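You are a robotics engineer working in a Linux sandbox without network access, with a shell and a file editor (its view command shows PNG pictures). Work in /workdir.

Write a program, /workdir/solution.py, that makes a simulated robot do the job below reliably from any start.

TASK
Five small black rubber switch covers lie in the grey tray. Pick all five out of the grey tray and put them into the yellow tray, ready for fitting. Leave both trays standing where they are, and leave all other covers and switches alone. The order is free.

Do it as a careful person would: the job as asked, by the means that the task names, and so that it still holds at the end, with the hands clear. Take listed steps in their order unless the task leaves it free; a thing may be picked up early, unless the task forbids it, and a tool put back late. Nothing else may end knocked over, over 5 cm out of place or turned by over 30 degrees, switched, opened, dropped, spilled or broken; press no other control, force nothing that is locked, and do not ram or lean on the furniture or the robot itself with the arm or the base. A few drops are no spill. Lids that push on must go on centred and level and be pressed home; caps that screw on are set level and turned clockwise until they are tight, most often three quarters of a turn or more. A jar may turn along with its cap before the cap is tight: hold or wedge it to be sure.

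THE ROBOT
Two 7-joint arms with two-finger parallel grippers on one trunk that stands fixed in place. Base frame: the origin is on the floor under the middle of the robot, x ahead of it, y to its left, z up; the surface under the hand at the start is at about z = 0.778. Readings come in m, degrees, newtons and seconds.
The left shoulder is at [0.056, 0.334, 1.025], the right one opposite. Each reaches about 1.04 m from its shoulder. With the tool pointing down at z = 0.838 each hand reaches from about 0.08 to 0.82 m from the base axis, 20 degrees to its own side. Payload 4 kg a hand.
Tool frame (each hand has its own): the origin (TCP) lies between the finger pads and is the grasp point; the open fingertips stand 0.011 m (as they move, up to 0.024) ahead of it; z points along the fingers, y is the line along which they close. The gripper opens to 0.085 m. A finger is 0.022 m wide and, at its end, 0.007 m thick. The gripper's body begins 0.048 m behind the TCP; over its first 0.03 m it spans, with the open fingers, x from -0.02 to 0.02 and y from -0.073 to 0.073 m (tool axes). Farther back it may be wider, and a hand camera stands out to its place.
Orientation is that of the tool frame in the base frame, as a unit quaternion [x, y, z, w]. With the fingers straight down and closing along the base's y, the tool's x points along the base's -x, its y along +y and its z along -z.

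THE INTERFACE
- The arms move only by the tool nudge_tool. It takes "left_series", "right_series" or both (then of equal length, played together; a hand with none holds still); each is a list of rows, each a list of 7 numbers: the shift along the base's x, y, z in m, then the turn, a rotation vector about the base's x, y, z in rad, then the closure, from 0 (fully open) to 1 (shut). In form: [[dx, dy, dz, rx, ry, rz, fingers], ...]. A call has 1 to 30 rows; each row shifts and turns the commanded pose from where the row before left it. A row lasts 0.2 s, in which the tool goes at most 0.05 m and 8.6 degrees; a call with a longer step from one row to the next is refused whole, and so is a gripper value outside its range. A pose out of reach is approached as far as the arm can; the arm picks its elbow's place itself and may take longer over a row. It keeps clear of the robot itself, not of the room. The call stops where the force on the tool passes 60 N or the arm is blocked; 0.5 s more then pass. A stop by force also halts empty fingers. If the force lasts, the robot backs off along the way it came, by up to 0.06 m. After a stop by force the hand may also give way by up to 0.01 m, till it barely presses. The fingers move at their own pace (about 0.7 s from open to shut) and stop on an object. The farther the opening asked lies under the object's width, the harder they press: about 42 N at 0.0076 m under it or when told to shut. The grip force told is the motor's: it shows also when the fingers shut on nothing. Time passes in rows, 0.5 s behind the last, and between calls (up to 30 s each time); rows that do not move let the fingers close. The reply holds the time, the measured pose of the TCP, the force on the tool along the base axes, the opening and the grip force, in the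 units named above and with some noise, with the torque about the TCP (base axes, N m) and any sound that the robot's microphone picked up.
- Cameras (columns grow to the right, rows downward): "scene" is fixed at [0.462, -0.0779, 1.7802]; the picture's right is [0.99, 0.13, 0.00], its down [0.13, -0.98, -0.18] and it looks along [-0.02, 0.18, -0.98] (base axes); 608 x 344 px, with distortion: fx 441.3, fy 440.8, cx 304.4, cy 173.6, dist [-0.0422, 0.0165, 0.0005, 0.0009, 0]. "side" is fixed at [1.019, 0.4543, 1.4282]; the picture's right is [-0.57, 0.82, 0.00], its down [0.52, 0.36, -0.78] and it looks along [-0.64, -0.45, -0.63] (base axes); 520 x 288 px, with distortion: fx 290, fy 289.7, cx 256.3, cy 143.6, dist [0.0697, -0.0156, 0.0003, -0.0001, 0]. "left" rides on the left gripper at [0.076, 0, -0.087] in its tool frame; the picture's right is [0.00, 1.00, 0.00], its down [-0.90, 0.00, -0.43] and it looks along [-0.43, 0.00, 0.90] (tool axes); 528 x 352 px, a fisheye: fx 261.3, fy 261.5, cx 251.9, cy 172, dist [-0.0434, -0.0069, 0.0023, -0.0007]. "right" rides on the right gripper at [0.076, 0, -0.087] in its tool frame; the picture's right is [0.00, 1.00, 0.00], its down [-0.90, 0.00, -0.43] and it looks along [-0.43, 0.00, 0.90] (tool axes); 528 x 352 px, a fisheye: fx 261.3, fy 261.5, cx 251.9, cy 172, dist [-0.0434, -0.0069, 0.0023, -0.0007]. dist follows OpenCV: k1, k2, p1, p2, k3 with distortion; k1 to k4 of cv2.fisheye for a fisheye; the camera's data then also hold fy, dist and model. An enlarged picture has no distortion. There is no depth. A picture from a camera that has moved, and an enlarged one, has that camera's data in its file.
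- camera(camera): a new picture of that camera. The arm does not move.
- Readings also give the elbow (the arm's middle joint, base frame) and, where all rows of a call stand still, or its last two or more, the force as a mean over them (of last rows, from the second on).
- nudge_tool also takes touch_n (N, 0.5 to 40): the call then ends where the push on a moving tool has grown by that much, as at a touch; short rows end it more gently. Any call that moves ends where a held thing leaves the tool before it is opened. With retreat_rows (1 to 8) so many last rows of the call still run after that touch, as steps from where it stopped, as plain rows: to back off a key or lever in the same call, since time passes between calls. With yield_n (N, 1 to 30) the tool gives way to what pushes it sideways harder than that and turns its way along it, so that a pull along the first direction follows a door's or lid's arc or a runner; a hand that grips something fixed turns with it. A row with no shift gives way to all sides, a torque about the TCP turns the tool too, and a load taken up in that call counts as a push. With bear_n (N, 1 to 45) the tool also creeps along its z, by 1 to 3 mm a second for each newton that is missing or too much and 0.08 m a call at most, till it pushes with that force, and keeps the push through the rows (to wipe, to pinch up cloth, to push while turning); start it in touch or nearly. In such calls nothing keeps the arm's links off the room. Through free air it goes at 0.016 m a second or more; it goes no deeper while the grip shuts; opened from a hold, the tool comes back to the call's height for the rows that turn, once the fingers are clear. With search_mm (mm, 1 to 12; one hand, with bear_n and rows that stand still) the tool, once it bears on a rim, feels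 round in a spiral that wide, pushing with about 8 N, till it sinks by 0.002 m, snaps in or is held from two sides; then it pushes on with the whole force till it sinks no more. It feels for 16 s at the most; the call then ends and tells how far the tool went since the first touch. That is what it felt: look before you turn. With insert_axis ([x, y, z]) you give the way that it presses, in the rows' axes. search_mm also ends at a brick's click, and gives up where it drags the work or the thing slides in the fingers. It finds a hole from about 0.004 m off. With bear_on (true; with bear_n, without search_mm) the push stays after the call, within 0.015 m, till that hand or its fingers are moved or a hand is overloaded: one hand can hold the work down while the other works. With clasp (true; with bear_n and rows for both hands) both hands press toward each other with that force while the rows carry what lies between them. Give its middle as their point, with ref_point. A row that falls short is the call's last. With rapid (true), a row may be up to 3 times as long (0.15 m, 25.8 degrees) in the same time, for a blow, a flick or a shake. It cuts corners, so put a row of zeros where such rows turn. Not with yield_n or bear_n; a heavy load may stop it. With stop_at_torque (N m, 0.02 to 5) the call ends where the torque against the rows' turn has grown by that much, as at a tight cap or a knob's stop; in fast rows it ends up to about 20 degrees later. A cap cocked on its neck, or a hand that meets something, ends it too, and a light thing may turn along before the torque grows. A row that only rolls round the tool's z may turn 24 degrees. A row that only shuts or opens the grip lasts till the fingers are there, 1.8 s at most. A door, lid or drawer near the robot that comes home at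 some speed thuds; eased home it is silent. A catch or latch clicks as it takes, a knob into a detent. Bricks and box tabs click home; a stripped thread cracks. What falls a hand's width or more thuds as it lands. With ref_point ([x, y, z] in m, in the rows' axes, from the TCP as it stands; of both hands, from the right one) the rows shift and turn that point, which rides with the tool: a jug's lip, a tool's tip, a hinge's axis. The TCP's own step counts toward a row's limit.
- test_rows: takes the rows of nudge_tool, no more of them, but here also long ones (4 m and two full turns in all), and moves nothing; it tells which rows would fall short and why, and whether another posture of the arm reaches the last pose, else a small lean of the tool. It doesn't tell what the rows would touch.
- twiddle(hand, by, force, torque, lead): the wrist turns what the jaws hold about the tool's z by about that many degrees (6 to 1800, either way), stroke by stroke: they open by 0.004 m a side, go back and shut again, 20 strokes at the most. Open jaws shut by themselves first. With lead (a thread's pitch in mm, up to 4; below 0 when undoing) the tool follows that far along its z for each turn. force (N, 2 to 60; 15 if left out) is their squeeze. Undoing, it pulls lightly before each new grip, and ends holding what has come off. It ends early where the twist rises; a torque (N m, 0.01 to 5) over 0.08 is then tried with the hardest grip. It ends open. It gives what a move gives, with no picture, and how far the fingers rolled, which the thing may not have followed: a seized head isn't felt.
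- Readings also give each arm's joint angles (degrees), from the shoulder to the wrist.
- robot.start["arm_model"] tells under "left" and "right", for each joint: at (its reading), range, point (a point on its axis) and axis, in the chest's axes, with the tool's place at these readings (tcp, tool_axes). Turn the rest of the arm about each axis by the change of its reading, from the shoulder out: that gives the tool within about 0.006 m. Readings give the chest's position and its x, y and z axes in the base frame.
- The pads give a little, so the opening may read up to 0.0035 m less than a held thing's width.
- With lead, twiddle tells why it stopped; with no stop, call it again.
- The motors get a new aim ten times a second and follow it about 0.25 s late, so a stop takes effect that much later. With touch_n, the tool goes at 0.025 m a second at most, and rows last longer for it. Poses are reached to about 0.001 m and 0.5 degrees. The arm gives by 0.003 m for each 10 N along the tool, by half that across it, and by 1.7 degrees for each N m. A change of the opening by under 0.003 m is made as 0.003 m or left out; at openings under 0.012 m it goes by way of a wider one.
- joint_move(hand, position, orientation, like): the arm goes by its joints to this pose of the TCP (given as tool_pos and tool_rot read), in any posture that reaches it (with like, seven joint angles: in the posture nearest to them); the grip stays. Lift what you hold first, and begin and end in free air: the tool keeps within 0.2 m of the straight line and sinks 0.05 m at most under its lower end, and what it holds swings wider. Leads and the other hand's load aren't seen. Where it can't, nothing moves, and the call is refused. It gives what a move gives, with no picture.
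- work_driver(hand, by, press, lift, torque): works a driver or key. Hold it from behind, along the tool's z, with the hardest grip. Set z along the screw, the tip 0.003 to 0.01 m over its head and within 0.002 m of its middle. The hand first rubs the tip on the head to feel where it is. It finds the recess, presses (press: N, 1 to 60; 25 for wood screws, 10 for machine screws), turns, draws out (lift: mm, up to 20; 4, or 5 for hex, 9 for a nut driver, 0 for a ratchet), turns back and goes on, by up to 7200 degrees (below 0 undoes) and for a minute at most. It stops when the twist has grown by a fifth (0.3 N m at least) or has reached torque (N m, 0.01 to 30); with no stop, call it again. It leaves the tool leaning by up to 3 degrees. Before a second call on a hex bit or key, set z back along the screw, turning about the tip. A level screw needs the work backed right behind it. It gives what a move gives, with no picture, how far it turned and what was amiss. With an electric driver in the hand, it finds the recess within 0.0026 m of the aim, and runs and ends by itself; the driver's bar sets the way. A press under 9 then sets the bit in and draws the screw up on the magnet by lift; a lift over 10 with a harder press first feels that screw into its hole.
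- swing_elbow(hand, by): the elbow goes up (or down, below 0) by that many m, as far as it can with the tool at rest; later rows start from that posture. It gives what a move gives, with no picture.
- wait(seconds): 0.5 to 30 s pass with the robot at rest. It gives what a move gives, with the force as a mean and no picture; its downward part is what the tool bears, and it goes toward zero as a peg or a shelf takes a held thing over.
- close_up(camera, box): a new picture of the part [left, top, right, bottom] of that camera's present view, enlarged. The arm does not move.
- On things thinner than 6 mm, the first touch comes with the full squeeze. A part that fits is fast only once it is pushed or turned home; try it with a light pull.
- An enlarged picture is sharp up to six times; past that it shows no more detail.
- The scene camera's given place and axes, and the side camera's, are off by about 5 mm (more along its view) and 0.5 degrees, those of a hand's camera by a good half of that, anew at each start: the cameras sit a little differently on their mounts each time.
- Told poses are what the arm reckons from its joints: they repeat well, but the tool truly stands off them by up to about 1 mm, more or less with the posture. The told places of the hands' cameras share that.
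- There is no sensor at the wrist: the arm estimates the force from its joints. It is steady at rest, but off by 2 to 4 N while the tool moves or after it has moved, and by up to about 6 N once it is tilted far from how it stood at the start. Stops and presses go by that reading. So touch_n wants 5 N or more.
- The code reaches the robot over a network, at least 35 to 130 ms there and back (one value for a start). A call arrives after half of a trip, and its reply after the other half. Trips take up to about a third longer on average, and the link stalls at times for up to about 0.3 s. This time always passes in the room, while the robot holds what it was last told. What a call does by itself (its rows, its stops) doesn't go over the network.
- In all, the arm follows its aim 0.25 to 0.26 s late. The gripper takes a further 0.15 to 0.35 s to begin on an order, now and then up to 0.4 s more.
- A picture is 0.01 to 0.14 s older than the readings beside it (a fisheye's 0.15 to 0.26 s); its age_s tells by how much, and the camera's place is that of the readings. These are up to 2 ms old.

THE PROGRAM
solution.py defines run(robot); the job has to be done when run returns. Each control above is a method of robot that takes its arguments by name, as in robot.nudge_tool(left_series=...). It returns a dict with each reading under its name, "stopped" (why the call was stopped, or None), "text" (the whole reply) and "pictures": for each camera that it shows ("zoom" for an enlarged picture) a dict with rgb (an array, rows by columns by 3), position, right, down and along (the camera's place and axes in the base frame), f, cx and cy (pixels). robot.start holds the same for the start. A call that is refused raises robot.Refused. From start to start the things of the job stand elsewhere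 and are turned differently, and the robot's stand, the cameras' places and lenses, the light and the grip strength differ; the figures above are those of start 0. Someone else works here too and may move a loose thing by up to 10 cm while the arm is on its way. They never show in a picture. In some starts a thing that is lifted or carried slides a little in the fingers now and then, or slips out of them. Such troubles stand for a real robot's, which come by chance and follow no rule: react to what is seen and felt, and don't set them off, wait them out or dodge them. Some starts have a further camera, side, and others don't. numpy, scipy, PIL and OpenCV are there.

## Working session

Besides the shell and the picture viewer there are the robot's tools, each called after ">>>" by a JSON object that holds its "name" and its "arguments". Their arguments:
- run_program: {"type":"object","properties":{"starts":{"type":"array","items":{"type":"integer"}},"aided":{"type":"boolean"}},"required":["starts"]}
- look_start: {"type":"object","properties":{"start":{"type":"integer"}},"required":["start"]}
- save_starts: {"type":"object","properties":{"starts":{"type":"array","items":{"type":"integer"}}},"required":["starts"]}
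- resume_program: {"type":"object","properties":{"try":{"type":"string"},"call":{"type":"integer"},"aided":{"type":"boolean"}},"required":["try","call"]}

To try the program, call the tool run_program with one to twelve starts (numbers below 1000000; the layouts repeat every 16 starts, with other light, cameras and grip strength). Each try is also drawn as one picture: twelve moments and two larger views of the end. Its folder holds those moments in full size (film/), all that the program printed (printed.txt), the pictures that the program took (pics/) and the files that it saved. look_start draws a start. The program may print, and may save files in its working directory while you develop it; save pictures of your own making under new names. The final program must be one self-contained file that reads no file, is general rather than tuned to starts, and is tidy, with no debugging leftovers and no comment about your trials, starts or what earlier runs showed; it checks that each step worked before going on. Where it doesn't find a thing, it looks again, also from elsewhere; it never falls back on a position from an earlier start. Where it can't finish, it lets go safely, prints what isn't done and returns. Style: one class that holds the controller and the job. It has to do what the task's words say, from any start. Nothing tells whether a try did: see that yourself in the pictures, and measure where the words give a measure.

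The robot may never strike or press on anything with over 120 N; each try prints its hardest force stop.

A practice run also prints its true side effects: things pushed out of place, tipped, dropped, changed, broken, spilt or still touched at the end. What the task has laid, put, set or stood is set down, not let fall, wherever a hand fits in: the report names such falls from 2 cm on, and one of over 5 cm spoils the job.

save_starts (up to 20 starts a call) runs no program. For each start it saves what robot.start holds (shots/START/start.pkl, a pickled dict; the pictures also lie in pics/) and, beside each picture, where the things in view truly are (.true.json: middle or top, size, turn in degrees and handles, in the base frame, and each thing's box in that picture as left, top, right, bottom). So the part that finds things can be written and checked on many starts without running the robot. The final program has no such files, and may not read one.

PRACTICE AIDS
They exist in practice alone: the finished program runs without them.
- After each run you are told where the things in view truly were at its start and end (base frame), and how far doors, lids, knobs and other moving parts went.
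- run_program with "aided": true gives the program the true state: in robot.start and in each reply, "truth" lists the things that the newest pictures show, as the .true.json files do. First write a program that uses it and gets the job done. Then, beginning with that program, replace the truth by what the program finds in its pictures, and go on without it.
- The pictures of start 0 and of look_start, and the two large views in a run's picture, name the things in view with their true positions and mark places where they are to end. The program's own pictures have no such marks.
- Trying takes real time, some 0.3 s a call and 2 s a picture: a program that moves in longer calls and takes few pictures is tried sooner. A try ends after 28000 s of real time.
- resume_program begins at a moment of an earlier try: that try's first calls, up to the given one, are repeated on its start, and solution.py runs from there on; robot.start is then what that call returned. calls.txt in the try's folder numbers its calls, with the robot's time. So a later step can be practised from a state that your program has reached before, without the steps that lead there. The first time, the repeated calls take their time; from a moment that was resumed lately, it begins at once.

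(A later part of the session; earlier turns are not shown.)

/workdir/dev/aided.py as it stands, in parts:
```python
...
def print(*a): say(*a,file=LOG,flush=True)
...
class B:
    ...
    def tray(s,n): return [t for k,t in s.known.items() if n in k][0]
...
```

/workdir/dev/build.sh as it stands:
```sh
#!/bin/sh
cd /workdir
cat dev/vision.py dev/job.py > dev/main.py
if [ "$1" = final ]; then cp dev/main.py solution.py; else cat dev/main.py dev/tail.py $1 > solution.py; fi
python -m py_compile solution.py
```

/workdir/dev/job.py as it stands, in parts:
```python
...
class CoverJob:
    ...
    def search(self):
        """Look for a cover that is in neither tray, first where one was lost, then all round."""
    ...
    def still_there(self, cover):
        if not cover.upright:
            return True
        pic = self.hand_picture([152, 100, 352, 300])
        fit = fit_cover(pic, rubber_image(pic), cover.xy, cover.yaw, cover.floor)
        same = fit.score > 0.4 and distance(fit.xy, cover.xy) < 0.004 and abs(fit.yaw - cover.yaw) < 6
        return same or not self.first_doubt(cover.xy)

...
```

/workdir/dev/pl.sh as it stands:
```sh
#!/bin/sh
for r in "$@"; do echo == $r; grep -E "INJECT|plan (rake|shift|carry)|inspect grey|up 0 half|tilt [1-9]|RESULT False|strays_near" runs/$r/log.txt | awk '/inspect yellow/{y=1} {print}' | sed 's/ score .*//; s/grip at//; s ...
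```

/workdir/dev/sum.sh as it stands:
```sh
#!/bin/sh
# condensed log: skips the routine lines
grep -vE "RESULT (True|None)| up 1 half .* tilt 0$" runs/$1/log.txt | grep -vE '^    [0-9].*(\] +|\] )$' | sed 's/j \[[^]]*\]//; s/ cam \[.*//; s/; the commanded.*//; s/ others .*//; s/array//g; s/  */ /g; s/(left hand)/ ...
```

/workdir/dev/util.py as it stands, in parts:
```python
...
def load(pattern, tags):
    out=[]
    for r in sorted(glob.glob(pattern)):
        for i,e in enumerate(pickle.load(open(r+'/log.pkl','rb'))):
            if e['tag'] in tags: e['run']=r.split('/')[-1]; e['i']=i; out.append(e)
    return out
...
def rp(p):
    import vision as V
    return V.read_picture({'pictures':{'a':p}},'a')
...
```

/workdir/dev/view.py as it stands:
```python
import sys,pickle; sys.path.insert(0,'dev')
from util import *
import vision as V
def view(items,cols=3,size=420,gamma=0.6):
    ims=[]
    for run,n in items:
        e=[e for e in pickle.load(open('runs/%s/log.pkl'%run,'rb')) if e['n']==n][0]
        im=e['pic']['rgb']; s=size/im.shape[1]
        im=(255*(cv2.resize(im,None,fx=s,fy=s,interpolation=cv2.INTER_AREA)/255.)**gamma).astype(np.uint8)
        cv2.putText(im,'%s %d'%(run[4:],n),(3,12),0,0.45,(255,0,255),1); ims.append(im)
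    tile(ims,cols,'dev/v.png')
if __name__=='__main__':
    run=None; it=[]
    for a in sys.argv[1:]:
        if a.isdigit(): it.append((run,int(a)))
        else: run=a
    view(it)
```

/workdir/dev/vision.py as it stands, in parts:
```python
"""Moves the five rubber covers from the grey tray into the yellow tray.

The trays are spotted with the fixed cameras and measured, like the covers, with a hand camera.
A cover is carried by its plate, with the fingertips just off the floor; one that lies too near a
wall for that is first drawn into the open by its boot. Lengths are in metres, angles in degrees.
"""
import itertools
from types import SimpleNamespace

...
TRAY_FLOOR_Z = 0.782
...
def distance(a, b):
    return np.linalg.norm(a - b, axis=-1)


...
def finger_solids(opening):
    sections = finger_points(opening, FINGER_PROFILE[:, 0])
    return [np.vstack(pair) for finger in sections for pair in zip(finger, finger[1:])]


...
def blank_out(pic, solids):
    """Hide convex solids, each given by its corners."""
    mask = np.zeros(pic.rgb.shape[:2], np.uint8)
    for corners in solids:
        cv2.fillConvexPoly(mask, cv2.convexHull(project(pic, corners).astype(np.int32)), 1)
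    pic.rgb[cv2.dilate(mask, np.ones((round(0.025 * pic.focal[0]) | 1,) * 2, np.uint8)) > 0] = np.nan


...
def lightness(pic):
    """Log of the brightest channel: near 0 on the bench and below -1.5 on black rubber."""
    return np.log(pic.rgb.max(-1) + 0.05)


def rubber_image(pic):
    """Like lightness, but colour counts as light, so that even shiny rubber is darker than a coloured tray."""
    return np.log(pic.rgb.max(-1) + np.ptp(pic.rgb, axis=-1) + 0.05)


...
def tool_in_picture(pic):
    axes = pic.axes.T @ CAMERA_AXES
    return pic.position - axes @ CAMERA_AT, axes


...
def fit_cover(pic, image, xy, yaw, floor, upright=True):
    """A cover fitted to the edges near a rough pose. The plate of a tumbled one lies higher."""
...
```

>>> {"name": "run_program", "arguments": {"starts": [26,27,28,29,30,31,32,33], "aided": true}}

```text
start 26: the program ran to its end; ended at 362 s after 208 calls; force stops 0; side effects: none; picture: runs/021_start26/film.png
truly, at the start (base frame, m): new rubber cover middle [0.691, 0.068, 0.79], turned -133.0 degrees; yellow rework tray middle [0.448, -0.133, 0.8], turned -151.0 degrees; new rubber cover middle [0.706, 0.121, 0.79], turned -135.0 degrees; new rubber cover middle [0.647, 0.055, 0.79], turned -133.0 degrees; new rubber cover middle [0.743, 0.084, 0.79], turned -135.0 degrees; new rubber cover middle [0.684, 0.013, 0.79], turned -135.0 degrees; parts scale tare button middle [0.597, -0.349, 0.799], slid to -0.0 (shut 0.0, open 0.002); green OK tray middle [0.682, -0.138, 0.802], turned -135.0 degrees; grey counting tray middle [0.7, 0.078, 0.8], turned -135.0 degrees; parts scale middle [0.697, -0.371, 0.789], turned -135.0 degrees; tester's air valve middle [0.85, -0.221, 0.968], turned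 to 90.0 degrees (shut 0.0, open 90.0)
truly, at the end (base frame, m): new rubber cover middle [0.4, -0.129, 0.79], turned 118.0 degrees; yellow rework tray middle [0.448, -0.132, 0.8], turned -151.0 degrees; new rubber cover middle [0.437, -0.109, 0.79], turned 119.0 degrees; new rubber cover middle [0.469, -0.084, 0.79], turned 119.0 degrees; new rubber cover middle [0.48, -0.147, 0.79], turned 118.0 degrees; new rubber cover middle [0.43, -0.163, 0.79], turned -152.0 degrees; parts scale tare button middle [0.597, -0.349, 0.799], slid to -0.0 (shut 0.0, open 0.002); cover's boot middle [0.443, -0.156, 0.8], slid to 0.0 (shut 0.0, open 0.004); cover's boot middle [0.406, -0.141, 0.8], slid to 0.0 (shut 0.0, open 0.004); cover's boot middle [0.487, -0.159, 0.8], slid to 0.0 (shut 0.0, open 0.004)
truly, parts that move: parts scale tare button slides from 0 (shut) to 2 (open) mm: -0 at the start, -0 to -0 on the way, -0 at the end; tester's air valve turns from 0 (shut) to 90 (open) degrees: 90 at the start, 90 to 90 on the way, 90 at the end; count reset button slides from 0 (shut) to 4 (open) mm: -0 at the start, -0 to -0 on the way, -0 at the end; start button slides from 0 (shut) to 4 (open) mm: -0 at the start, -0 to -0 on the way, -0 at the end; tester's power switch turns from 0 (shut) to 90 (open) degrees: 90 at the start, 90 to 90 on the way, 90 at the end; cover's boot slides from 0 (shut) to 4 (open) mm: 0 at the start, 0 to 0.1 on the way, 0 at the end
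Done: all 5 covers lie in the yellow tray.
calls 207 time 362.3 leads 1 misses 0 doubts 2

start 27: the program ran to its end; ended at 351 s after 176 calls; force stops 0; side effects: none; picture: runs/021_start27/film.png
truly, at the start (base frame, m): new rubber cover middle [0.726, 0.103, 0.79], turned -133.0 degrees; yellow rework tray middle [0.451, -0.089, 0.8], turned -65.0 degrees; new rubber cover middle [0.741, 0.156, 0.79], turned -135.0 degrees; new rubber cover middle [0.682, 0.091, 0.79], turned -133.0 degrees; new rubber cover middle [0.778, 0.119, 0.79], turned -135.0 degrees; new rubber cover middle [0.72, 0.048, 0.79], turned -135.0 degrees; parts scale tare button middle [0.632, -0.314, 0.799], slid to -0.0 (shut 0.0, open 0.002); green OK tray middle [0.718, -0.103, 0.802], turned -135.0 degrees; parts scale middle [0.732, -0.336, 0.789], turned -135.0 degrees; cover's boot middle [0.692, 0.101, 0.8], slid to 0.0 (shut 0.0, open 0.004); cover's boot middle [0.751, 0.165, 0.8], slid to 0.0 (shut 0.0, open 0.004); cover's boot middle [0.736, 0.113, 0.8], slid to 0.0 (shut 0.0, open 0.004); cover's boot middle [0.729, 0.058, 0.8], slid to 0.0 (shut 0.0, open 0.004); grey counting tray middle [0.735, 0.113, 0.8], turned -135.0 degrees; count reset button middle [0.941, -0.142, 0.968], slid to -0.0 (shut 0.0, open 0.004)
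truly, at the end (base frame, m): new rubber cover middle [0.425, -0.104, 0.792], turned -155.0 degrees; yellow rework tray middle [0.451, -0.091, 0.8], turned -65.0 degrees; new rubber cover middle [0.409, -0.065, 0.79], turned -154.0 degrees; new rubber cover middle [0.469, -0.061, 0.79], turned -155.0 degrees; new rubber cover middle [0.446, -0.141, 0.79], turned -156.0 degrees; new rubber cover middle [0.486, -0.099, 0.79], turned -154.0 degrees; parts scale tare button middle [0.632, -0.314, 0.799], slid to -0.0 (shut 0.0, open 0.002); cover's boot middle [0.458, -0.135, 0.8], slid to 0.0 (shut 0.0, open 0.004)
truly, parts that move: parts scale tare button slides from 0 (shut) to 2 (open) mm: -0 at the start, -0 to -0 on the way, -0 at the end; cover's boot slides from 0 (shut) to 4 (open) mm: 0 at the start, 0 to 4.2 on the way, 0 at the end; count reset button slides from 0 (shut) to 4 (open) mm: -0 at the start, -0 to -0 on the way, -0 at the end; start button slides from 0 (shut) to 4 (open) mm: -0 at the start, -0 to -0 on the way, -0 at the end
Done: all 5 covers lie in the yellow tray.
calls 174 time 350.6 leads 2 misses 0 doubts 0

start 28: the program ran to its end; ended at 616 s after 338 calls; force stops 0; side effects: none; picture: runs/021_start28/film.png
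truly, at the start (base frame, m): new rubber cover middle [0.691, 0.068, 0.79], turned -133.0 degrees; yellow rework tray middle [0.426, -0.059, 0.8], turned -132.0 degrees; new rubber cover middle [0.706, 0.121, 0.79], turned -135.0 degrees; new rubber cover middle [0.647, 0.055, 0.79], turned -133.0 degrees; new rubber cover middle [0.743, 0.084, 0.79], turned -135.0 degrees; new rubber cover middle [0.684, 0.013, 0.79], turned -135.0 degrees; green OK tray middle [0.682, -0.138, 0.802], turned -135.0 degrees; parts scale tare button middle [0.597, -0.349, 0.799], slid to -0.0 (shut 0.0, open 0.002); grey counting tray middle [0.7, 0.078, 0.8], turned -135.0 degrees; tester's air valve middle [0.85, -0.221, 0.968], turned to 90.0 degrees (shut 0.0, open 90.0); parts scale middle [0.697, -0.371, 0.789], turned -135.0 degrees
truly, at the end (base frame, m): new rubber cover middle [0.405, -0.04, 0.79], turned 138.0 degrees; yellow rework tray middle [0.426, -0.059, 0.8], turned -132.0 degrees; new rubber cover middle [0.435, -0.01, 0.79], turned 138.0 degrees; new rubber cover middle [0.46, -0.062, 0.79], turned 138.0 degrees; new rubber cover middle [0.377, -0.072, 0.79], turned 138.0 degrees; new rubber cover middle [0.433, -0.094, 0.79], turned 139.0 degrees; parts scale tare button middle [0.597, -0.349, 0.799], slid to -0.0 (shut 0.0, open 0.002)
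truly, parts that move: parts scale tare button slides from 0 (shut) to 2 (open) mm: -0 at the start, -0 to -0 on the way, -0 at the end; tester's air valve turns from 0 (shut) to 90 (open) degrees: 90 at the start, 90 to 90 on the way, 90 at the end; count reset button slides from 0 (shut) to 4 (open) mm: -0 at the start, -0 to -0 on the way, -0 at the end; start button slides from 0 (shut) to 4 (open) mm: -0 at the start, -0 to -0 on the way, -0 at the end; tester's power switch turns from 0 (shut) to 90 (open) degrees: 90 at the start, 90 to 90 on the way, 90 at the end; cover's boot slides from 0 (shut) to 4 (open) mm: 0 at the start, 0 to 3.7 on the way, 0.1 at the end
Done: all 5 covers lie in the yellow tray.
calls 336 time 615.6 leads 4 misses 11 doubts 0

start 29: the program ran to its end; ended at 342 s after 181 calls; force stops 0; side effects: none; picture: runs/021_start29/film.png
truly, at the start (base frame, m): new rubber cover middle [0.691, 0.068, 0.79], turned -133.0 degrees; yellow rework tray middle [0.473, -0.012, 0.8], turned -63.0 degrees; new rubber cover middle [0.706, 0.121, 0.79], turned -135.0 degrees; new rubber cover middle [0.647, 0.055, 0.79], turned -133.0 degrees; new rubber cover middle [0.743, 0.084, 0.79], turned -135.0 degrees; new rubber cover middle [0.684, 0.013, 0.79], turned -135.0 degrees; grey counting tray middle [0.7, 0.078, 0.8], turned -135.0 degrees; parts scale tare button middle [0.597, -0.349, 0.799], slid to -0.0 (shut 0.0, open 0.002); green OK tray middle [0.682, -0.138, 0.802], turned -135.0 degrees; tester's air valve middle [0.85, -0.221, 0.968], turned to 90.0 degrees (shut 0.0, open 90.0)
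truly, at the end (base frame, m): new rubber cover middle [0.468, -0.063, 0.79], turned 27.0 degrees; yellow rework tray middle [0.473, -0.012, 0.8], turned -63.0 degrees; new rubber cover middle [0.507, -0.02, 0.79], turned -153.0 degrees; new rubber cover middle [0.486, 0.017, 0.79], turned 27.0 degrees; new rubber cover middle [0.431, 0.013, 0.79], turned -153.0 degrees; new rubber cover middle [0.449, -0.025, 0.79], turned -153.0 degrees; parts scale tare button middle [0.597, -0.349, 0.799], slid to -0.0 (shut 0.0, open 0.002)
truly, parts that move: parts scale tare button slides from 0 (shut) to 2 (open) mm: -0 at the start, -0 to -0 on the way, -0 at the end; tester's air valve turns from 0 (shut) to 90 (open) degrees: 90 at the start, 90 to 90 on the way, 90 at the end; count reset button slides from 0 (shut) to 4 (open) mm: -0 at the start, -0 to -0 on the way, -0 at the end; start button slides from 0 (shut) to 4 (open) mm: -0 at the start, -0 to -0 on the way, -0 at the end; tester's power switch turns from 0 (shut) to 90 (open) degrees: 90 at the start, 90 to 90 on the way, 90 at the end; cover's boot slides from 0 (shut) to 4 (open) mm: 0 at the start, 0 to 0.5 on the way, 0.1 at the end
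Done: all 5 covers lie in the yellow tray.
calls 179 time 341.8 leads 2 misses 0 doubts 2

start 30: the program ran to its end; ended at 380 s after 210 calls; force stops 0; side effects: none; picture: runs/021_start30/film.png
truly, at the start (base frame, m): new rubber cover middle [0.691, 0.068, 0.79], turned -133.0 degrees; yellow rework tray middle [0.457, -0.023, 0.8], turned 144.0 degrees; new rubber cover middle [0.706, 0.121, 0.79], turned -135.0 degrees; new rubber cover middle [0.647, 0.055, 0.79], turned -133.0 degrees; new rubber cover middle [0.743, 0.084, 0.79], turned -135.0 degrees; new rubber cover middle [0.684, 0.013, 0.79], turned -135.0 degrees; green OK tray middle [0.682, -0.138, 0.802], turned -135.0 degrees; parts scale tare button middle [0.597, -0.349, 0.799], slid to -0.0 (shut 0.0, open 0.002); tester's air valve middle [0.85, -0.221, 0.968], turned to 90.0 degrees (shut 0.0, open 90.0)
truly, at the end (base frame, m): new rubber cover middle [0.476, -0.068, 0.79], turned 54.0 degrees; yellow rework tray middle [0.458, -0.022, 0.8], turned 144.0 degrees; new rubber cover middle [0.442, -0.045, 0.79], turned 55.0 degrees; new rubber cover middle [0.492, -0.011, 0.79], turned 54.0 degrees; new rubber cover middle [0.409, -0.019, 0.79], turned 54.0 degrees; new rubber cover middle [0.5, -0.001, 0.815], turned 55.0 degrees; parts scale tare button middle [0.597, -0.349, 0.799], slid to -0.0 (shut 0.0, open 0.002)
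truly, parts that move: parts scale tare button slides from 0 (shut) to 2 (open) mm: -0 at the start, -0 to -0 on the way, -0 at the end; tester's air valve turns from 0 (shut) to 90 (open) degrees: 90 at the start, 90 to 90 on the way, 90 at the end; cover's boot slides from 0 (shut) to 4 (open) mm: 0 at the start, 0 to 0 on the way, 0 at the end; count reset button slides from 0 (shut) to 4 (open) mm: -0 at the start, -0 to -0 on the way, -0 at the end; start button slides from 0 (shut) to 4 (open) mm: -0 at the start, -0 to -0 on the way, -0 at the end; tester's power switch turns from 0 (shut) to 90 (open) degrees: 90 at the start, 90 to 90 on the way, 90 at the end
Not done: only 4 of 5 covers were seen in the yellow tray.
calls 208 time 380.4 leads 2 misses 0 doubts 0

start 31: the program ran to its end; ended at 371 s after 184 calls; force stops 0; side effects: none; picture: runs/021_start31/film.png
truly, at the start (base frame, m): new rubber cover middle [0.726, 0.103, 0.79], turned -133.0 degrees; yellow rework tray middle [0.464, -0.143, 0.802], turned 149.0 degrees; new rubber cover middle [0.741, 0.156, 0.79], turned -135.0 degrees; new rubber cover middle [0.682, 0.091, 0.79], turned -133.0 degrees; new rubber cover middle [0.778, 0.119, 0.79], turned -135.0 degrees; new rubber cover middle [0.72, 0.049, 0.79], turned -135.0 degrees; parts scale tare button middle [0.632, -0.314, 0.799], slid to -0.0 (shut 0.0, open 0.002); green OK tray middle [0.718, -0.102, 0.802], turned -135.0 degrees
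truly, at the end (base frame, m): new rubber cover middle [0.489, -0.19, 0.791], turned 59.0 degrees; yellow rework tray middle [0.468, -0.145, 0.802], turned 149.0 degrees; new rubber cover middle [0.499, -0.133, 0.791], turned 58.0 degrees; new rubber cover middle [0.453, -0.168, 0.791], turned 60.0 degrees; new rubber cover middle [0.463, -0.112, 0.791], turned -121.0 degrees; new rubber cover middle [0.417, -0.147, 0.79], turned 58.0 degrees; cover's boot middle [0.482, -0.202, 0.802], slid to 0.0 (shut 0.0, open 0.004); cover's boot middle [0.446, -0.18, 0.801], slid to 0.0 (shut 0.0, open 0.004); cover's boot middle [0.409, -0.159, 0.801], slid to 0.0 (shut 0.0, open 0.004); parts scale tare button middle [0.632, -0.314, 0.799], slid to -0.0 (shut 0.0, open 0.002)
truly, parts that move: parts scale tare button slides from 0 (shut) to 2 (open) mm: -0 at the start, -0 to -0 on the way, -0 at the end; count reset button slides from 0 (shut) to 4 (open) mm: -0 at the start, -0 to -0 on the way, -0 at the end; tester's air valve turns from 0 (shut) to 90 (open) degrees: 90 at the start, 90 to 90 on the way, 90 at the end; start button slides from 0 (shut) to 4 (open) mm: -0 at the start, -0 to -0 on the way, -0 at the end; cover's boot slides from 0 (shut) to 4 (open) mm: 0 at the start, 0 to 0.3 on the way, 0 at the end
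Done: all 5 covers lie in the yellow tray.
calls 182 time 370.6 leads 3 misses 0 doubts 0

start 32: the program ran to its end; ended at 435 s after 227 calls; force stops 0; side effects: none; picture: runs/021_start32/film.png
truly, at the start (base frame, m): new rubber cover middle [0.726, 0.103, 0.79], turned -133.0 degrees; yellow rework tray middle [0.396, -0.003, 0.8], turned 50.0 degrees; new rubber cover middle [0.741, 0.156, 0.79], turned -135.0 degrees; new rubber cover middle [0.682, 0.091, 0.79], turned -133.0 degrees; new rubber cover middle [0.778, 0.119, 0.79], turned -135.0 degrees; new rubber cover middle [0.72, 0.049, 0.79], turned -135.0 degrees; parts scale tare button middle [0.632, -0.314, 0.799], slid to -0.0 (shut 0.0, open 0.002); green OK tray middle [0.718, -0.102, 0.802], turned -135.0 degrees; grey counting tray middle [0.735, 0.113, 0.8], turned -135.0 degrees; cover's boot middle [0.729, 0.058, 0.8], slid to 0.0 (shut 0.0, open 0.004); parts scale middle [0.732, -0.336, 0.789], turned -135.0 degrees
truly, at the end (base frame, m): new rubber cover middle [0.401, -0.041, 0.79], turned 136.0 degrees; yellow rework tray middle [0.395, -0.006, 0.8], turned 50.0 degrees; new rubber cover middle [0.434, 0.004, 0.79], turned 148.0 degrees; new rubber cover middle [0.401, 0.043, 0.79], turned 139.0 degrees; new rubber cover middle [0.347, -0.02, 0.79], turned 139.0 degrees; new rubber cover middle [0.374, 0.012, 0.79], turned 140.0 degrees; parts scale tare button middle [0.632, -0.314, 0.799], slid to -0.0 (shut 0.0, open 0.002)
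truly, parts that move: parts scale tare button slides from 0 (shut) to 2 (open) mm: -0 at the start, -0 to -0 on the way, -0 at the end; cover's boot slides from 0 (shut) to 4 (open) mm: 0 at the start, 0 to 4.2 on the way, 0.1 at the end; start button slides from 0 (shut) to 4 (open) mm: -0 at the start, -0 to -0 on the way, -0 at the end; tester's power switch turns from 0 (shut) to 90 (open) degrees: 90 at the start, 90 to 90 on the way, 90 at the end
Done: all 5 covers lie in the yellow tray.
calls 225 time 434.6 leads 3 misses 1 doubts 2

start 33: the program ran to its end; ended at 318 s after 176 calls; force stops 0; side effects: none; picture: runs/021_start33/film.png
truly, at the start (base frame, m): new rubber cover middle [0.656, 0.033, 0.79], turned -133.0 degrees; yellow rework tray middle [0.416, 0.007, 0.8], turned -116.0 degrees; new rubber cover middle [0.67, 0.085, 0.79], turned -135.0 degrees; new rubber cover middle [0.612, 0.02, 0.79], turned -133.0 degrees; new rubber cover middle [0.707, 0.048, 0.79], turned -135.0 degrees; new rubber cover middle [0.649, -0.022, 0.79], turned -135.0 degrees; cover's boot middle [0.68, 0.095, 0.8], slid to 0.0 (shut 0.0, open 0.004); cover's boot middle [0.621, 0.03, 0.8], slid to 0.0 (shut 0.0, open 0.004); cover's boot middle [0.665, 0.043, 0.8], slid to 0.0 (shut 0.0, open 0.004); grey counting tray middle [0.665, 0.043, 0.8], turned -135.0 degrees; green OK tray middle [0.647, -0.173, 0.802], turned -135.0 degrees; cover's boot middle [0.717, 0.058, 0.8], slid to 0.0 (shut 0.0, open 0.004); cover's boot middle [0.659, -0.012, 0.8], slid to 0.0 (shut 0.0, open 0.004); parts scale tare button middle [0.562, -0.385, 0.799], slid to -0.0 (shut 0.0, open 0.002); tester's air valve middle [0.815, -0.256, 0.968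], turned to 90.0 degrees (shut 0.0, open 90.0); parts scale middle [0.661, -0.406, 0.789], turned -135.0 degrees
truly, at the end (base frame, m): new rubber cover middle [0.372, -0.02, 0.79], turned 156.0 degrees; yellow rework tray middle [0.414, 0.007, 0.8], turned -115.0 degrees; new rubber cover middle [0.43, -0.023, 0.79], turned 155.0 degrees; new rubber cover middle [0.447, 0.015, 0.79], turned 155.0 degrees; new rubber cover middle [0.407, 0.056, 0.79], turned -25.0 degrees; new rubber cover middle [0.393, 0.033, 0.79], turned 167.0 degrees; parts scale tare button middle [0.562, -0.385, 0.799], slid to -0.0 (shut 0.0, open 0.002); parts scale middle [0.661, -0.406, 0.789], turned -135.0 degrees
truly, parts that move: cover's boot slides from 0 (shut) to 4 (open) mm: 0 at the start, 0 to 4.2 on the way, 0 at the end; parts scale tare button slides from 0 (shut) to 2 (open) mm: -0 at the start, -0 to -0 on the way, -0 at the end; tester's air valve turns from 0 (shut) to 90 (open) degrees: 90 at the start, 90 to 90 on the way, 90 at the end
Done: all 5 covers lie in the yellow tray.
calls 174 time 318.3 leads 3 misses 0 doubts 1
```

```bash
cd /workdir; dev/sum.sh 021_start30 | tail -32 | cut -c1-150; dev/pl.sh 021_start28 | sed -n 1,70p | grep -v "^ *[0-9]* strays_near [0-9]"
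```

```text
128 plan shift grip at [0.002 0. ] turn 180 lean 0 w 0.022 op 0.029 h 0.0040 merit 0.0024 cover [0.652 0.0596] 39 up 0 -> [ 0.657 0.0496 38.75 ]
138 inspect grey [0.7065 0.068 ] 45.9 score 0.70
 [-0.054 0.0214] 175 up 0 half [0.025 0.011] sc 0.67 err [0.5 0.1] dyaw 1 tilt 0
138 plan shift grip at [0.002 0. ] turn 0 lean 0 w 0.022 op 0.029 h 0.0040 merit 0.0024 cover [0.6535 0.0441] 221 up 0 -> [ 0.6635 0.0391 221.125 ]
148 inspect grey [0.7067 0.0663] 46.1 score 0.74
 [-0.0455 0.0105] -6 up 0 half [0.025 0.011] sc 0.71 err [3.6 2.8] dyaw 179 tilt 0
148 plan carry grip at [0.002 0. ] turn 180 lean 0 w 0.022 op 0.036 h 0.0012 merit 0.0059 cover [0.6676 0.0408] 40 up 0 -> None
162 inspect yellow [ 0.4585 -0.0215] 144.5 score 0.93
 [-0.0234 -0.0456] 84 up 0 half [0.025 0.011] sc 0.75 err [4. 3.] dyaw 173 tilt 54
164 inspect grey [0.707 0.067] 46.2 score 0.70
166 inspect yellow [ 0.4585 -0.0217] 144.5 score 0.93
 [-0.0235 -0.045 ] 83 up 0 half [0.025 0.011] sc 0.77 err [3.8 2.3] dyaw 172 tilt 54
168 strays_near [0.5439 0.006 ] []
170 strays_near [0.6096 0.0279] []
172 strays_near [0.6739 0.006 ] []
174 strays_near [0.6089 0.1186] []
176 strays_near [0.4789 0.1186] []
178 strays_near [0.4139 0.006 ] []
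180 strays_near [ 0.4789 -0.1066] []
182 strays_near [ 0.6089 -0.1066] []
184 strays_near [0.7396 0.0279] []
186 strays_near [0.6746 0.1405] []
188 strays_near [0.5446 0.1405] []
190 strays_near [0.4796 0.0279] []
192 strays_near [ 0.5446 -0.0847] []
194 strays_near [ 0.6746 -0.0847] []
196 strays_near [0.837 0.067] []
198 strays_near [0.772 0.1796] []
200 strays_near [ 0.772 -0.0456] []
202 strays_near [0.3935 0.0908] []
204 strays_near [ 0.3285 -0.0217] []
206 strays_near [ 0.3935 -0.1343] []
== 021_start28
9 inspect grey [0.6992 0.0793] 45.0
13 inspect grey [0.6992 0.0795] 45.0
13 plan carry [-0.004 0. ] turn 0 lean 0 w 0.022 op 0.036 h 0.0012 merit 0.0053 up 1
INJECT drop f 0.01 at [0.6896 0.07 0.8557]
19 deliver RESULT False
24 inspect grey [0.699 0.0798] 45.0
 [-0.0577 -0.0102] -19 up 0  sc 0.51 tilt 160
24 plan shift [-0.014 0. ] turn 270 lean -6 w 0.010 op 0.024 h 0.0140 merit 0.0069 up 1
35 inspect grey [0.6992 0.08 ] 45.0
 [-0.0639 -0.008 ] 161 up 0  sc 0.51 tilt 160
35 plan shift [-0.014 0. ] turn 0 lean -6 w 0.010 op 0.024 h 0.0140 merit 0.0069 up 1
46 inspect grey [0.6992 0.0803] 45.2
 [-0.0644 -0.0081] 161 up 0  sc 0.53 tilt 160
46 plan carry [0.002 0. ] turn 0 lean 0 w 0.022 op 0.036 h 0.0012 merit 0.0050 up 1
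63 inspect grey [0.6992 0.0798] 45.2
 [-0.0562 -0.0337] 180 up 0  sc 0.57 tilt 0
 [-0.0642 -0.0079] 162 up 0  sc 0.51 tilt 160
63 plan shift [-0.014 0. ] turn 270 lean 0 w 0.010 op 0.024 h 0.0140 merit 0.0069 up 1
74 inspect grey [0.6995 0.0803] 45.0
 [-0.0641 -0.0084] 162 up 0  sc 0.52 tilt 160
74 plan carry [0.002 0. ] turn 0 lean 0 w 0.022 op 0.036 h 0.0012 merit 0.0059 up 1
91 inspect grey [0.6995 0.0793] 44.8
 [-0.0611 -0.0105] -18 up 0 half [0.0225 0.0119] sc 0.00 tilt 160
91 plan shift [-0.014 0. ] turn 240 lean 0 w 0.010 op 0.024 h 0.0140 merit 0.0069 up 1
102 inspect grey [0.6997 0.0798] 44.8
 [-0.0579 -0.0103] -17 up 0  sc 0.52 tilt 160
102 plan carry [0.002 0. ] turn 0 lean 0 w 0.022 op 0.036 h 0.0012 merit 0.0055 up 1
INJECT drop f 0.41 at [0.5723 0.0271 0.8705]
109 deliver RESULT False
113 inspect grey [0.6997 0.0795] 45.0
 [-0.0565 -0.0333] 179 up 0  sc 0.54 tilt 0
 [-0.0643 -0.008 ] 162 up 0  sc 0.51 tilt 160
113 plan rake [-0.0005 0.0372] turn 361 lean -20 w 0.027 op 0.027 h 0.0073 merit 0.0090 up 0
127 inspect grey [0.6965 0.0837] 44.3
 [-0.0563 -0.0332] 180 up 0  sc 0.56 tilt 0
 [-0.0642 -0.0078] 162 up 0  sc 0.52 tilt 160
127 plan rake [-0.0062 0.0372] turn 360 lean -16 w 0.027 op 0.027 h 0.0065 merit 0.0084 up 0
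139 inspect grey [0.6942 0.0872] 43.0
 [-0.0555 -0.025 ] 174 up 0  sc 0.65 tilt 0
 [-0.0571 -0.0021] -6 up 0 half [0.0246 0.0096] sc 0.00 tilt 155
139 plan rake [0.0396 0.0056] turn 275 lean 0 w 0.027 op 0.027 h 0.0035 merit 0.0009 up 0
154 inspect grey [0.6995 0.0927] 42.8
 [-0.0553 -0.0244] 173 up 0  sc 0.51 tilt 0
 [-0.0576 -0.0014] -7 up 0 half [0.0248 0.0095] sc 0.00 tilt 156
154 plan rake [0.0382 0.0184] turn 277 lean 0 w 0.027 op 0.027 h 0.0035 merit 0.0016 up 0
169 inspect grey [0.706 0.0995] 43.2
 [-0.0555 -0.0243] 173 up 0  sc 0.52 tilt 0
 [-0.0575 -0.0014] -7 up 0 half [0.0247 0.0094] sc 0.00 tilt 156
169 plan rake [0.038 0.0184] turn 277 lean 0 w 0.027 op 0.027 h 0.0035 merit 0.0014 up 0
184 inspect grey [0.7125 0.1043] 43.2
 [-0.0555 -0.0244] 173 up 0  sc 0.52 tilt 0
 [-0.0573 -0.0015] -7 up 0 half [0.0245 0.0095] sc 0.00 tilt 156
184 plan rake [0.0395 0.0068] turn 276 lean 0 w 0.027 op 0.027 h 0.0035 merit 0.0008 up 0
199 inspect grey [0.7197 0.11 ] 43.3
 [-0.0581 -0.0018] -6 up 0 half [0.024 0.011] sc 0.00 tilt 157
199 plan carry [-0.014 0.004] turn 270 lean 0 w 0.010 op 0.024 h 0.0140 merit 0.0061 up 1
204 deliver RESULT False
208 inspect grey [0.7192 0.11 ] 43.3
 [-0.0553 -0.0458] 178 up 0  sc 0.74 tilt 160
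 [-0.0593 -0.013 ] 155 up 0  sc 0.72 tilt 161
208 plan rake [ 0.0431 -0.0069] turn 294 lean 0 w 0.027 op 0.027 h 0.0035 merit 0.0014 up 0
220 inspect grey [0.7188 0.1095] 43.3
 [-0.0513 -0.0408] 163 up 0  sc 0.63 tilt 160
 [-0.0482 -0.015 ] 158 up 0  sc 0.61 tilt 160
220 plan rake [0.0481 0.0072] turn 291 lean 0 w 0.027 op 0.027 h 0.0035 merit 0.0077 up 0
232 inspect grey [0.7173 0.1083] 43.1
 [-0.0344 -0.0171] 149 up 0  sc 0.74 tilt 161
 [-0.0489 -0.0416] 162 up 0  sc 0.66 tilt 161
232 plan shift [ 0. -0.005] turn 270 lean 0 w 0.050 op 0.064 h 0.0040 merit 0.0013 up 0
```

```bash
cd /workdir; grep -A5 "inspect yellow" runs/021_start30/log.txt | grep -E "inspect yellow|^      " | cut -c1-110 | tail -26; f() { awk -v a=$2 -v b=$3 '$1>=a && $1<=b' runs/$1/log.txt | grep -vE "^      " | sed 's/j \[[^]]*\]//; s/the force on the tool changed by/T/; s/(left hand)//; s/; the comm.*//' | cut -c1-170; }; f 021_start30 149 160
```

```text
27 inspect yellow [ 0.457  -0.0225] 144.2 score 0.96 cam [-2.7  1.6  2.8] 0.92
      [-0.0419  0.0294] 90 up 1 half [0.025 0.011] sc 0.80 err [-0.2 -1.9] dyaw 180 tilt 0
      [ 0.0342 -0.0263] 179 up 1 half [0.025 0.011] sc 0.88 err [ 0.  -0.3] dyaw -0 tilt 0
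54 inspect yellow [ 0.4568 -0.0225] 144.2 score 0.96 cam [-2.7  1.6  2.8] 0.92
      [0.0421 0.0267] -91 up 1 half [0.025 0.011] sc 0.88 err [ 0.  -0.5] dyaw -0 tilt 0
      [-0.0421  0.0295] 89 up 1 half [0.025 0.011] sc 0.81 err [-0.4 -2. ] dyaw 179 tilt 0
76 inspect yellow [ 0.4568 -0.0227] 144.3 score 0.96 cam [-2.7  1.6  2.8] 0.92
      [0.0419 0.0264] -91 up 1 half [0.025 0.011] sc 0.87 err [ 0.3 -0.8] dyaw -1 tilt 0
      [-0.0421  0.0292] 89 up 1 half [0.025 0.011] sc 0.81 err [-0.1 -2. ] dyaw 180 tilt 0
98 inspect yellow [ 0.4568 -0.0225] 144.3 score 0.95 cam [-2.7  1.6  2.8] 0.92
      [0.042  0.0268] -91 up 1 half [0.025 0.011] sc 0.86 err [ 0.  -0.8] dyaw -1 tilt 0
      [-0.0422  0.0296] 88 up 1 half [0.025 0.011] sc 0.81 err [-0.2 -2.1] dyaw 179 tilt 0
126 inspect yellow [ 0.4568 -0.0227] 144.3 score 0.96 cam [-2.7  1.6  2.8] 0.92
      [-0.0002  0.0288] -90 up 1 half [0.025 0.011] sc 0.91 err [ 0.1 -0.3] dyaw 1 tilt 0
      [0.0418 0.0267] -91 up 1 half [0.025 0.011] sc 0.87 err [0.3 0. ] dyaw -0 tilt 0
      [-0.042   0.0294] 90 up 1 half [0.025 0.011] sc 0.82 err [-1.2 -2.1] dyaw 180 tilt 0
162 inspect yellow [ 0.4585 -0.0215] 144.5 score 0.93 cam [-2.7  1.6  2.8] 0.92
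      [-0.0001  0.0288] -90 up 1 half [0.025 0.011] sc 0.91 err [-0.1  0. ] dyaw -0 tilt 0
      [0.0421 0.0265] -91 up 1 half [0.025 0.011] sc 0.86 err [-0.1  0.4] dyaw -1 tilt 0
      [-0.042   0.0294] 88 up 1 half [0.025 0.011] sc 0.81 err [-0.4 -1.9] dyaw 179 tilt 0
      [-0.0234 -0.0456] 84 up 0 half [0.025 0.011] sc 0.75 err [4. 3.] dyaw 173 tilt 54
166 inspect yellow [ 0.4585 -0.0217] 144.5 score 0.93 cam [-2.7  1.6  2.8] 0.92
      [-0.0002  0.0289] -90 up 1 half [0.025 0.011] sc 0.91 err [-0.1 -0.4] dyaw -0 tilt 0
      [0.0419 0.0267] -91 up 1 half [0.025 0.011] sc 0.87 err [-0.1 -0.1] dyaw -0 tilt 0
      [-0.042   0.0294] 89 up 1 half [0.025 0.011] sc 0.80 err [-0.4 -2.1] dyaw 180 tilt 0
      [-0.0235 -0.045 ] 83 up 0 half [0.025 0.011] sc 0.77 err [3.8 2.3] dyaw 172 tilt 54
    149 take 290.4 [0.6687, 0.0422, 0.8606] F [-2.1, -0.6, -0.4] w 0.0365  
149 still_there RESULT True
    150 take 293.5 [0.6687, 0.0423, 0.8065] F [0.1, 0.0, -0.9] w 0.0365  
    151 take 295.1 [0.6687, 0.0423, 0.8068] F [0.2, -0.1, -0.4] w 0.0223  
151 take RESULT True
    152 deliver 296.8 [0.6693, 0.0421, 0.8569] F [0.4, -1.2, -0.2] w 0.0223  
    153 deliver 298.4 [0.6692, 0.0418, 0.8955] F [-1.5, 0.5, -0.9] w 0.0223  
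    154 deliver 304.0 [0.4689, -0.0202, 0.8966] F [0.0, -1.2, -0.9] w 0.0223  
155 yellow_tray_stands RESULT True
    156 deliver 306.7 [0.4885, -0.0145, 0.874] F [-1.1, -0.2, 0.8] w 0.0223  
    157 set_down 308.4 [0.4886, -0.0152, 0.856] F [-0.6, 0.4, -0.6] w 0.0223  
    158 set_down 314.4 [0.4886, -0.0148, 0.8069] F [-0.3, -0.8, 2.3] w 0.0223  
    159 set_down 315.9 [0.489, -0.0148, 0.8056] F [-0.1, -0.8, 0.1] w 0.0295  
159 set_down RESULT True
159 deliver RESULT True
    160 inspect 317.4 [0.4886, -0.0146, 0.8612] F [-1.8, -2.2, -0.9] w 0.0295  
```

```bash
cd /workdir; python dev/view.py 021_start28 13 113 154 021_start30 138 162 021_start26 9; grep -n "first_doubt" -B2 runs/021_start26/log.txt runs/021_start29/log.txt runs/021_start32/log.txt runs/021_start33/log.txt| grep -E "plan|doubt|deliver" | cut -c1-190
```

```text
runs/021_start26/log.txt-88-54 plan shift grip at [-0.014  0.   ] turn 240 lean 0 w 0.010 op 0.024 h 0.0140 merit 0.0069 cover [0.7062 0.0746] 224 up 1 -> [  0.6662   0.0596 224.25  ]
runs/021_start26/log.txt:90:56 first_doubt RESULT True
runs/021_start26/log.txt-146-86 plan shift grip at [-0.014  0.   ] turn 270 lean 0 w 0.010 op 0.024 h 0.0140 merit 0.0069 cover [0.6396 0.0009] 225 up 1 -> [  0.6596   0.0509 224.625 ]
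runs/021_start26/log.txt:148:88 first_doubt RESULT True
runs/021_start29/log.txt-110-66 plan shift grip at [-0.014  0.   ] turn 270 lean 0 w 0.010 op 0.024 h 0.0140 merit 0.0069 cover [0.6858 0.0126] 225 up 1 -> [  0.7058   0.0626 224.625 ]
runs/021_start29/log.txt:112:68 first_doubt RESULT True
runs/021_start29/log.txt-122-71 plan shift grip at [-0.014  0.   ] turn 270 lean 0 w 0.010 op 0.024 h 0.0140 merit 0.0069 cover [0.6853 0.0126] 225 up 1 -> [  0.7053   0.0626 224.625 ]
runs/021_start29/log.txt:124:73 first_doubt RESULT False
runs/021_start32/log.txt-277-166 plan shift grip at [-0.014  0.   ] turn 270 lean -6 w 0.010 op 0.024 h 0.0140 merit 0.0069 cover [0.7214 0.0449] 223 up 1 -> [  0.7114   0.0699 222.75  ]
runs/021_start32/log.txt:279:168 first_doubt RESULT True
runs/021_start32/log.txt-287-171 plan shift grip at [-0.014  0.   ] turn 270 lean -6 w 0.010 op 0.024 h 0.0140 merit 0.0069 cover [0.7216 0.0447] 223 up 1 -> [  0.7116   0.0697 222.75  ]
runs/021_start32/log.txt:289:173 first_doubt RESULT False
runs/021_start33/log.txt-49-29 plan shift grip at [-0.014  0.   ] turn 270 lean -3 w 0.010 op 0.024 h 0.0140 merit 0.0069 cover [0.7086 0.0485] 225 up 1 -> [  0.6886   0.0435 224.625 ]
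runs/021_start33/log.txt:51:31 first_doubt RESULT True
```

View /workdir/dev/v.png

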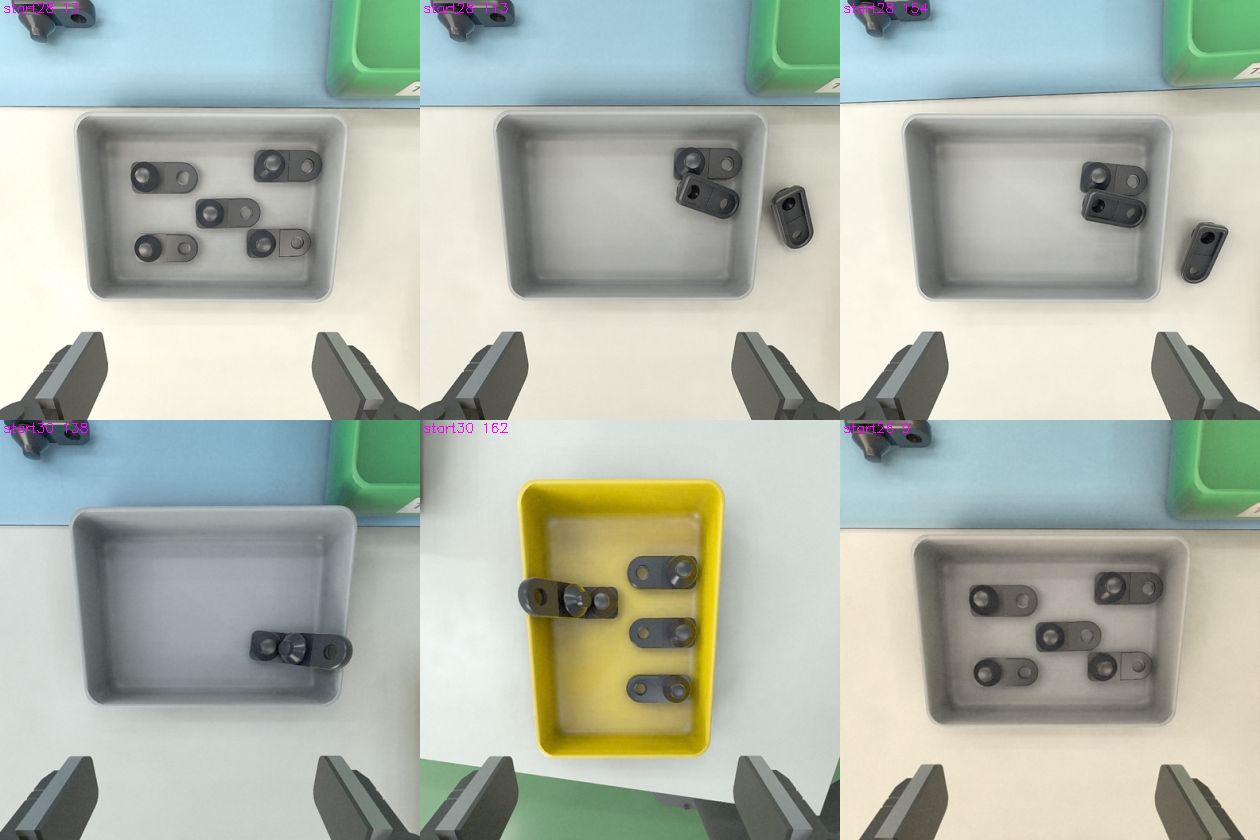

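```bash
cd /workdir; grep -c "first_doubt" runs/009_*/log.txt runs/010_*/log.txt | tr '\n' ' ' | sed 's/runs\///g; s/\/log.txt//g'; echo; cat > dev/t_still.py <<'EOF'
import sys,pickle,re,glob; sys.path.insert(0,'dev')
from util import *
from vision import *
rows=[]
for run in sys.argv[1:]:
  for d in sorted(glob.glob('runs/%s_*'%run)):
    P={e['n']:e for e in pickle.load(open(d+'/log.pkl','rb'))}; cover=None
    for l in open(d+'/log.txt'):
        m=re.search(r'plan .*grip at .* turn (\d+) .* w ([\d.]+) .* cover \[\s*(\S+)\s+(\S+?)\s*\] (-?\d+) up (\d)',l)
        if m: cover=m
        k=re.match(r'(\d+) still_there',l)
        if k and cover[6]=='1':
            e=P[int(k[1])]; pic=rp(e['pic']); tcp,ax=tool_in_picture(pic); pic.position=pic.position+ax@e['offset']
            w=min(e['cur']['left_gripper_width'],e['cur']['right_gripper_width'])
            blank_out(pic,[tcp+f@ax.T for f in finger_solids(w)])
            xy=np.array([float(cover[3]),float(cover[4])]); yaw=float(cover[5]); o=[]
            for im in (lightness(pic),rubber_image(pic)):
                f=fit_cover(pic,im,xy,yaw,TRAY_FLOOR_Z); o+=[f.score,1000*distance(f.xy,xy),abs(f.yaw-yaw)]
            rows.append((d[5:],int(k[1]),float(cover[2]),*o))
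A=np.array([r[2:] for r in rows]); np.set_printoptions(precision=2,suppress=True)
for w in (0.01,0.022):
    B=A[A[:,0]==w]; print(w,len(B)); print(np.percentile(B[:,1:],[0,5,50,95,100],axis=0))
for r in rows:
    if r[6]<0.42 or r[7]>3.5 or r[8]>5: print(r[:3],np.array(r[3:]))
EOF
python dev/t_still.py 010 021
```

```text
009_start0:0 009_start1:0 009_start3:0 009_start8:0 010_start10:0 010_start11:0 010_start12:0 010_start13:0 010_start14:0 010_start15:1 010_start2:0 010_start4:0 010_start5:1 010_start6:1 010_start7:0 010_start9:0 
0.01 100
[[0.3  0.13 0.   0.33 0.18 0.  ]
 [0.46 0.39 0.   0.49 0.39 0.  ]
 [0.75 1.01 1.88 0.74 1.06 2.25]
 [0.91 1.95 5.29 0.91 2.06 6.75]
 [0.93 3.45 8.25 0.92 3.45 7.88]]
0.022 97
[[0.53 0.25 0.   0.53 0.25 0.  ]
 [0.87 0.39 0.   0.87 0.39 0.  ]
 [0.91 1.01 0.38 0.9  1.01 0.38]
 [0.93 1.82 1.12 0.93 1.82 1.12]
 [0.94 2.3  4.5  0.94 2.3  4.5 ]]
('010_start11', 122, 0.01) [0.78 0.67 6.   0.76 0.67 6.  ]
('010_start4', 58, 0.01) [0.47 0.56 7.5  0.5  0.56 7.5 ]
('010_start5', 112, 0.01) [0.76 1.01 2.62 0.73 1.13 7.88]
('010_start6', 58, 0.01) [0.46 0.75 7.12 0.49 0.75 6.75]
('021_start26', 56, 0.01) [0.72 1.91 6.   0.73 1.74 6.38]
('021_start26', 113, 0.05) [0.8  1.75 5.62 0.8  1.88 6.  ]
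('021_start26', 167, 0.01) [0.8  1.53 5.25 0.8  1.53 5.25]
('021_start27', 54, 0.01) [0.71 1.51 5.25 0.71 1.51 5.25]
('021_start29', 68, 0.01) [0.4  0.9  3.   0.5  1.12 7.88]
('021_start29', 73, 0.01) [0.47 0.9  8.25 0.51 0.84 7.5 ]
('021_start30', 58, 0.01) [0.46 0.91 0.75 0.5  1.15 6.75]
('021_start31', 129, 0.01) [0.73 1.08 4.5  0.72 1.08 5.25]
('021_start32', 168, 0.01) [0.33 0.8  0.   0.35 0.8  0.  ]
('021_start32', 173, 0.01) [0.3  0.28 4.12 0.33 0.45 3.  ]
```

```bash
cd /workdir; python - <<'EOF'
j=open('dev/job.py').read()
a="same = fit.score > 0.4 and distance(fit.xy, cover.xy) < 0.004 and abs(fit.yaw - cover.yaw) < 6"
assert a in j
j=j.replace(a,"same = fit.score > 0.3 and distance(fit.xy, cover.xy) < 0.004 and abs(fit.yaw - cover.yaw) < 10")
open('dev/job.py','w').write(j)
v=open('dev/vision.py').read()
a=v[:v.index('import itertools')]
v=v.replace(a,'''"""Moves the five rubber covers from the grey tray into the yellow tray.

The trays are spotted with the fixed cameras and measured, like the covers, with a hand camera.
A cover is carried by its plate, with the fingertips just off the floor. One that lies too near a
wall for that is first drawn into the open by its boot or, failing that, raked out with one finger.
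A cover that slips out is looked for and picked up again. Lengths are in metres, angles in degrees.
"""
''')
open('dev/vision.py','w').write(v)
EOF
cp dev/job.py dev/job_v2.py; cp dev/vision.py dev/vision_v2.py; dev/build.sh final; awk 'length>120{print FILENAME": "FNR": "length}' solution.py; python -m pyflakes solution.py 2>&1 | head; wc -l solution.py; grep -n "inspect yellow" runs/020_start18/log.txt | cut -c1-60
```

```text
python3.13: No module named pyflakes
1006 solution.py
14:11 inspect yellow [ 0.3633 -0.0895] 12.5 score 0.96 cam [
35:22 inspect yellow [ 0.3625 -0.0893] 12.7 score 0.96 cam [
79:49 inspect yellow [ 0.3625 -0.0895] 12.7 score 0.96 cam [
122:76 inspect yellow [ 0.3625 -0.0893] 12.7 score 0.95 cam 
164:103 inspect yellow [ 0.3623 -0.0895] 12.7 score 0.95 cam
200:125 inspect yellow [ 0.3625 -0.0893] 12.7 score 0.96 cam
208:129 inspect yellow [ 0.3628 -0.0895] 12.7 score 0.96 cam
234:147 inspect yellow [ 0.3625 -0.0895] 12.7 score 0.96 cam
243:151 inspect yellow [ 0.363  -0.0895] 12.7 score 0.96 cam
264:164 inspect yellow [ 0.3628 -0.0895] 12.7 score 0.96 cam
273:168 inspect yellow [ 0.3628 -0.0895] 12.7 score 0.96 cam
294:180 inspect yellow [ 0.3625 -0.0898] 12.5 score 0.93 cam
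303:184 inspect yellow [ 0.3633 -0.09  ] 12.7 score 0.93 cam
329:202 inspect yellow [ 0.386  -0.0808] 10.2 score 0.94 cam
356:220 inspect yellow [ 0.386  -0.0808] 10.0 score 0.95 cam
381:236 inspect yellow [ 0.385  -0.0805] 10.2 score 0.95 cam
391:240 inspect yellow [ 0.385 -0.081] 10.3 score 0.96 cam [
```

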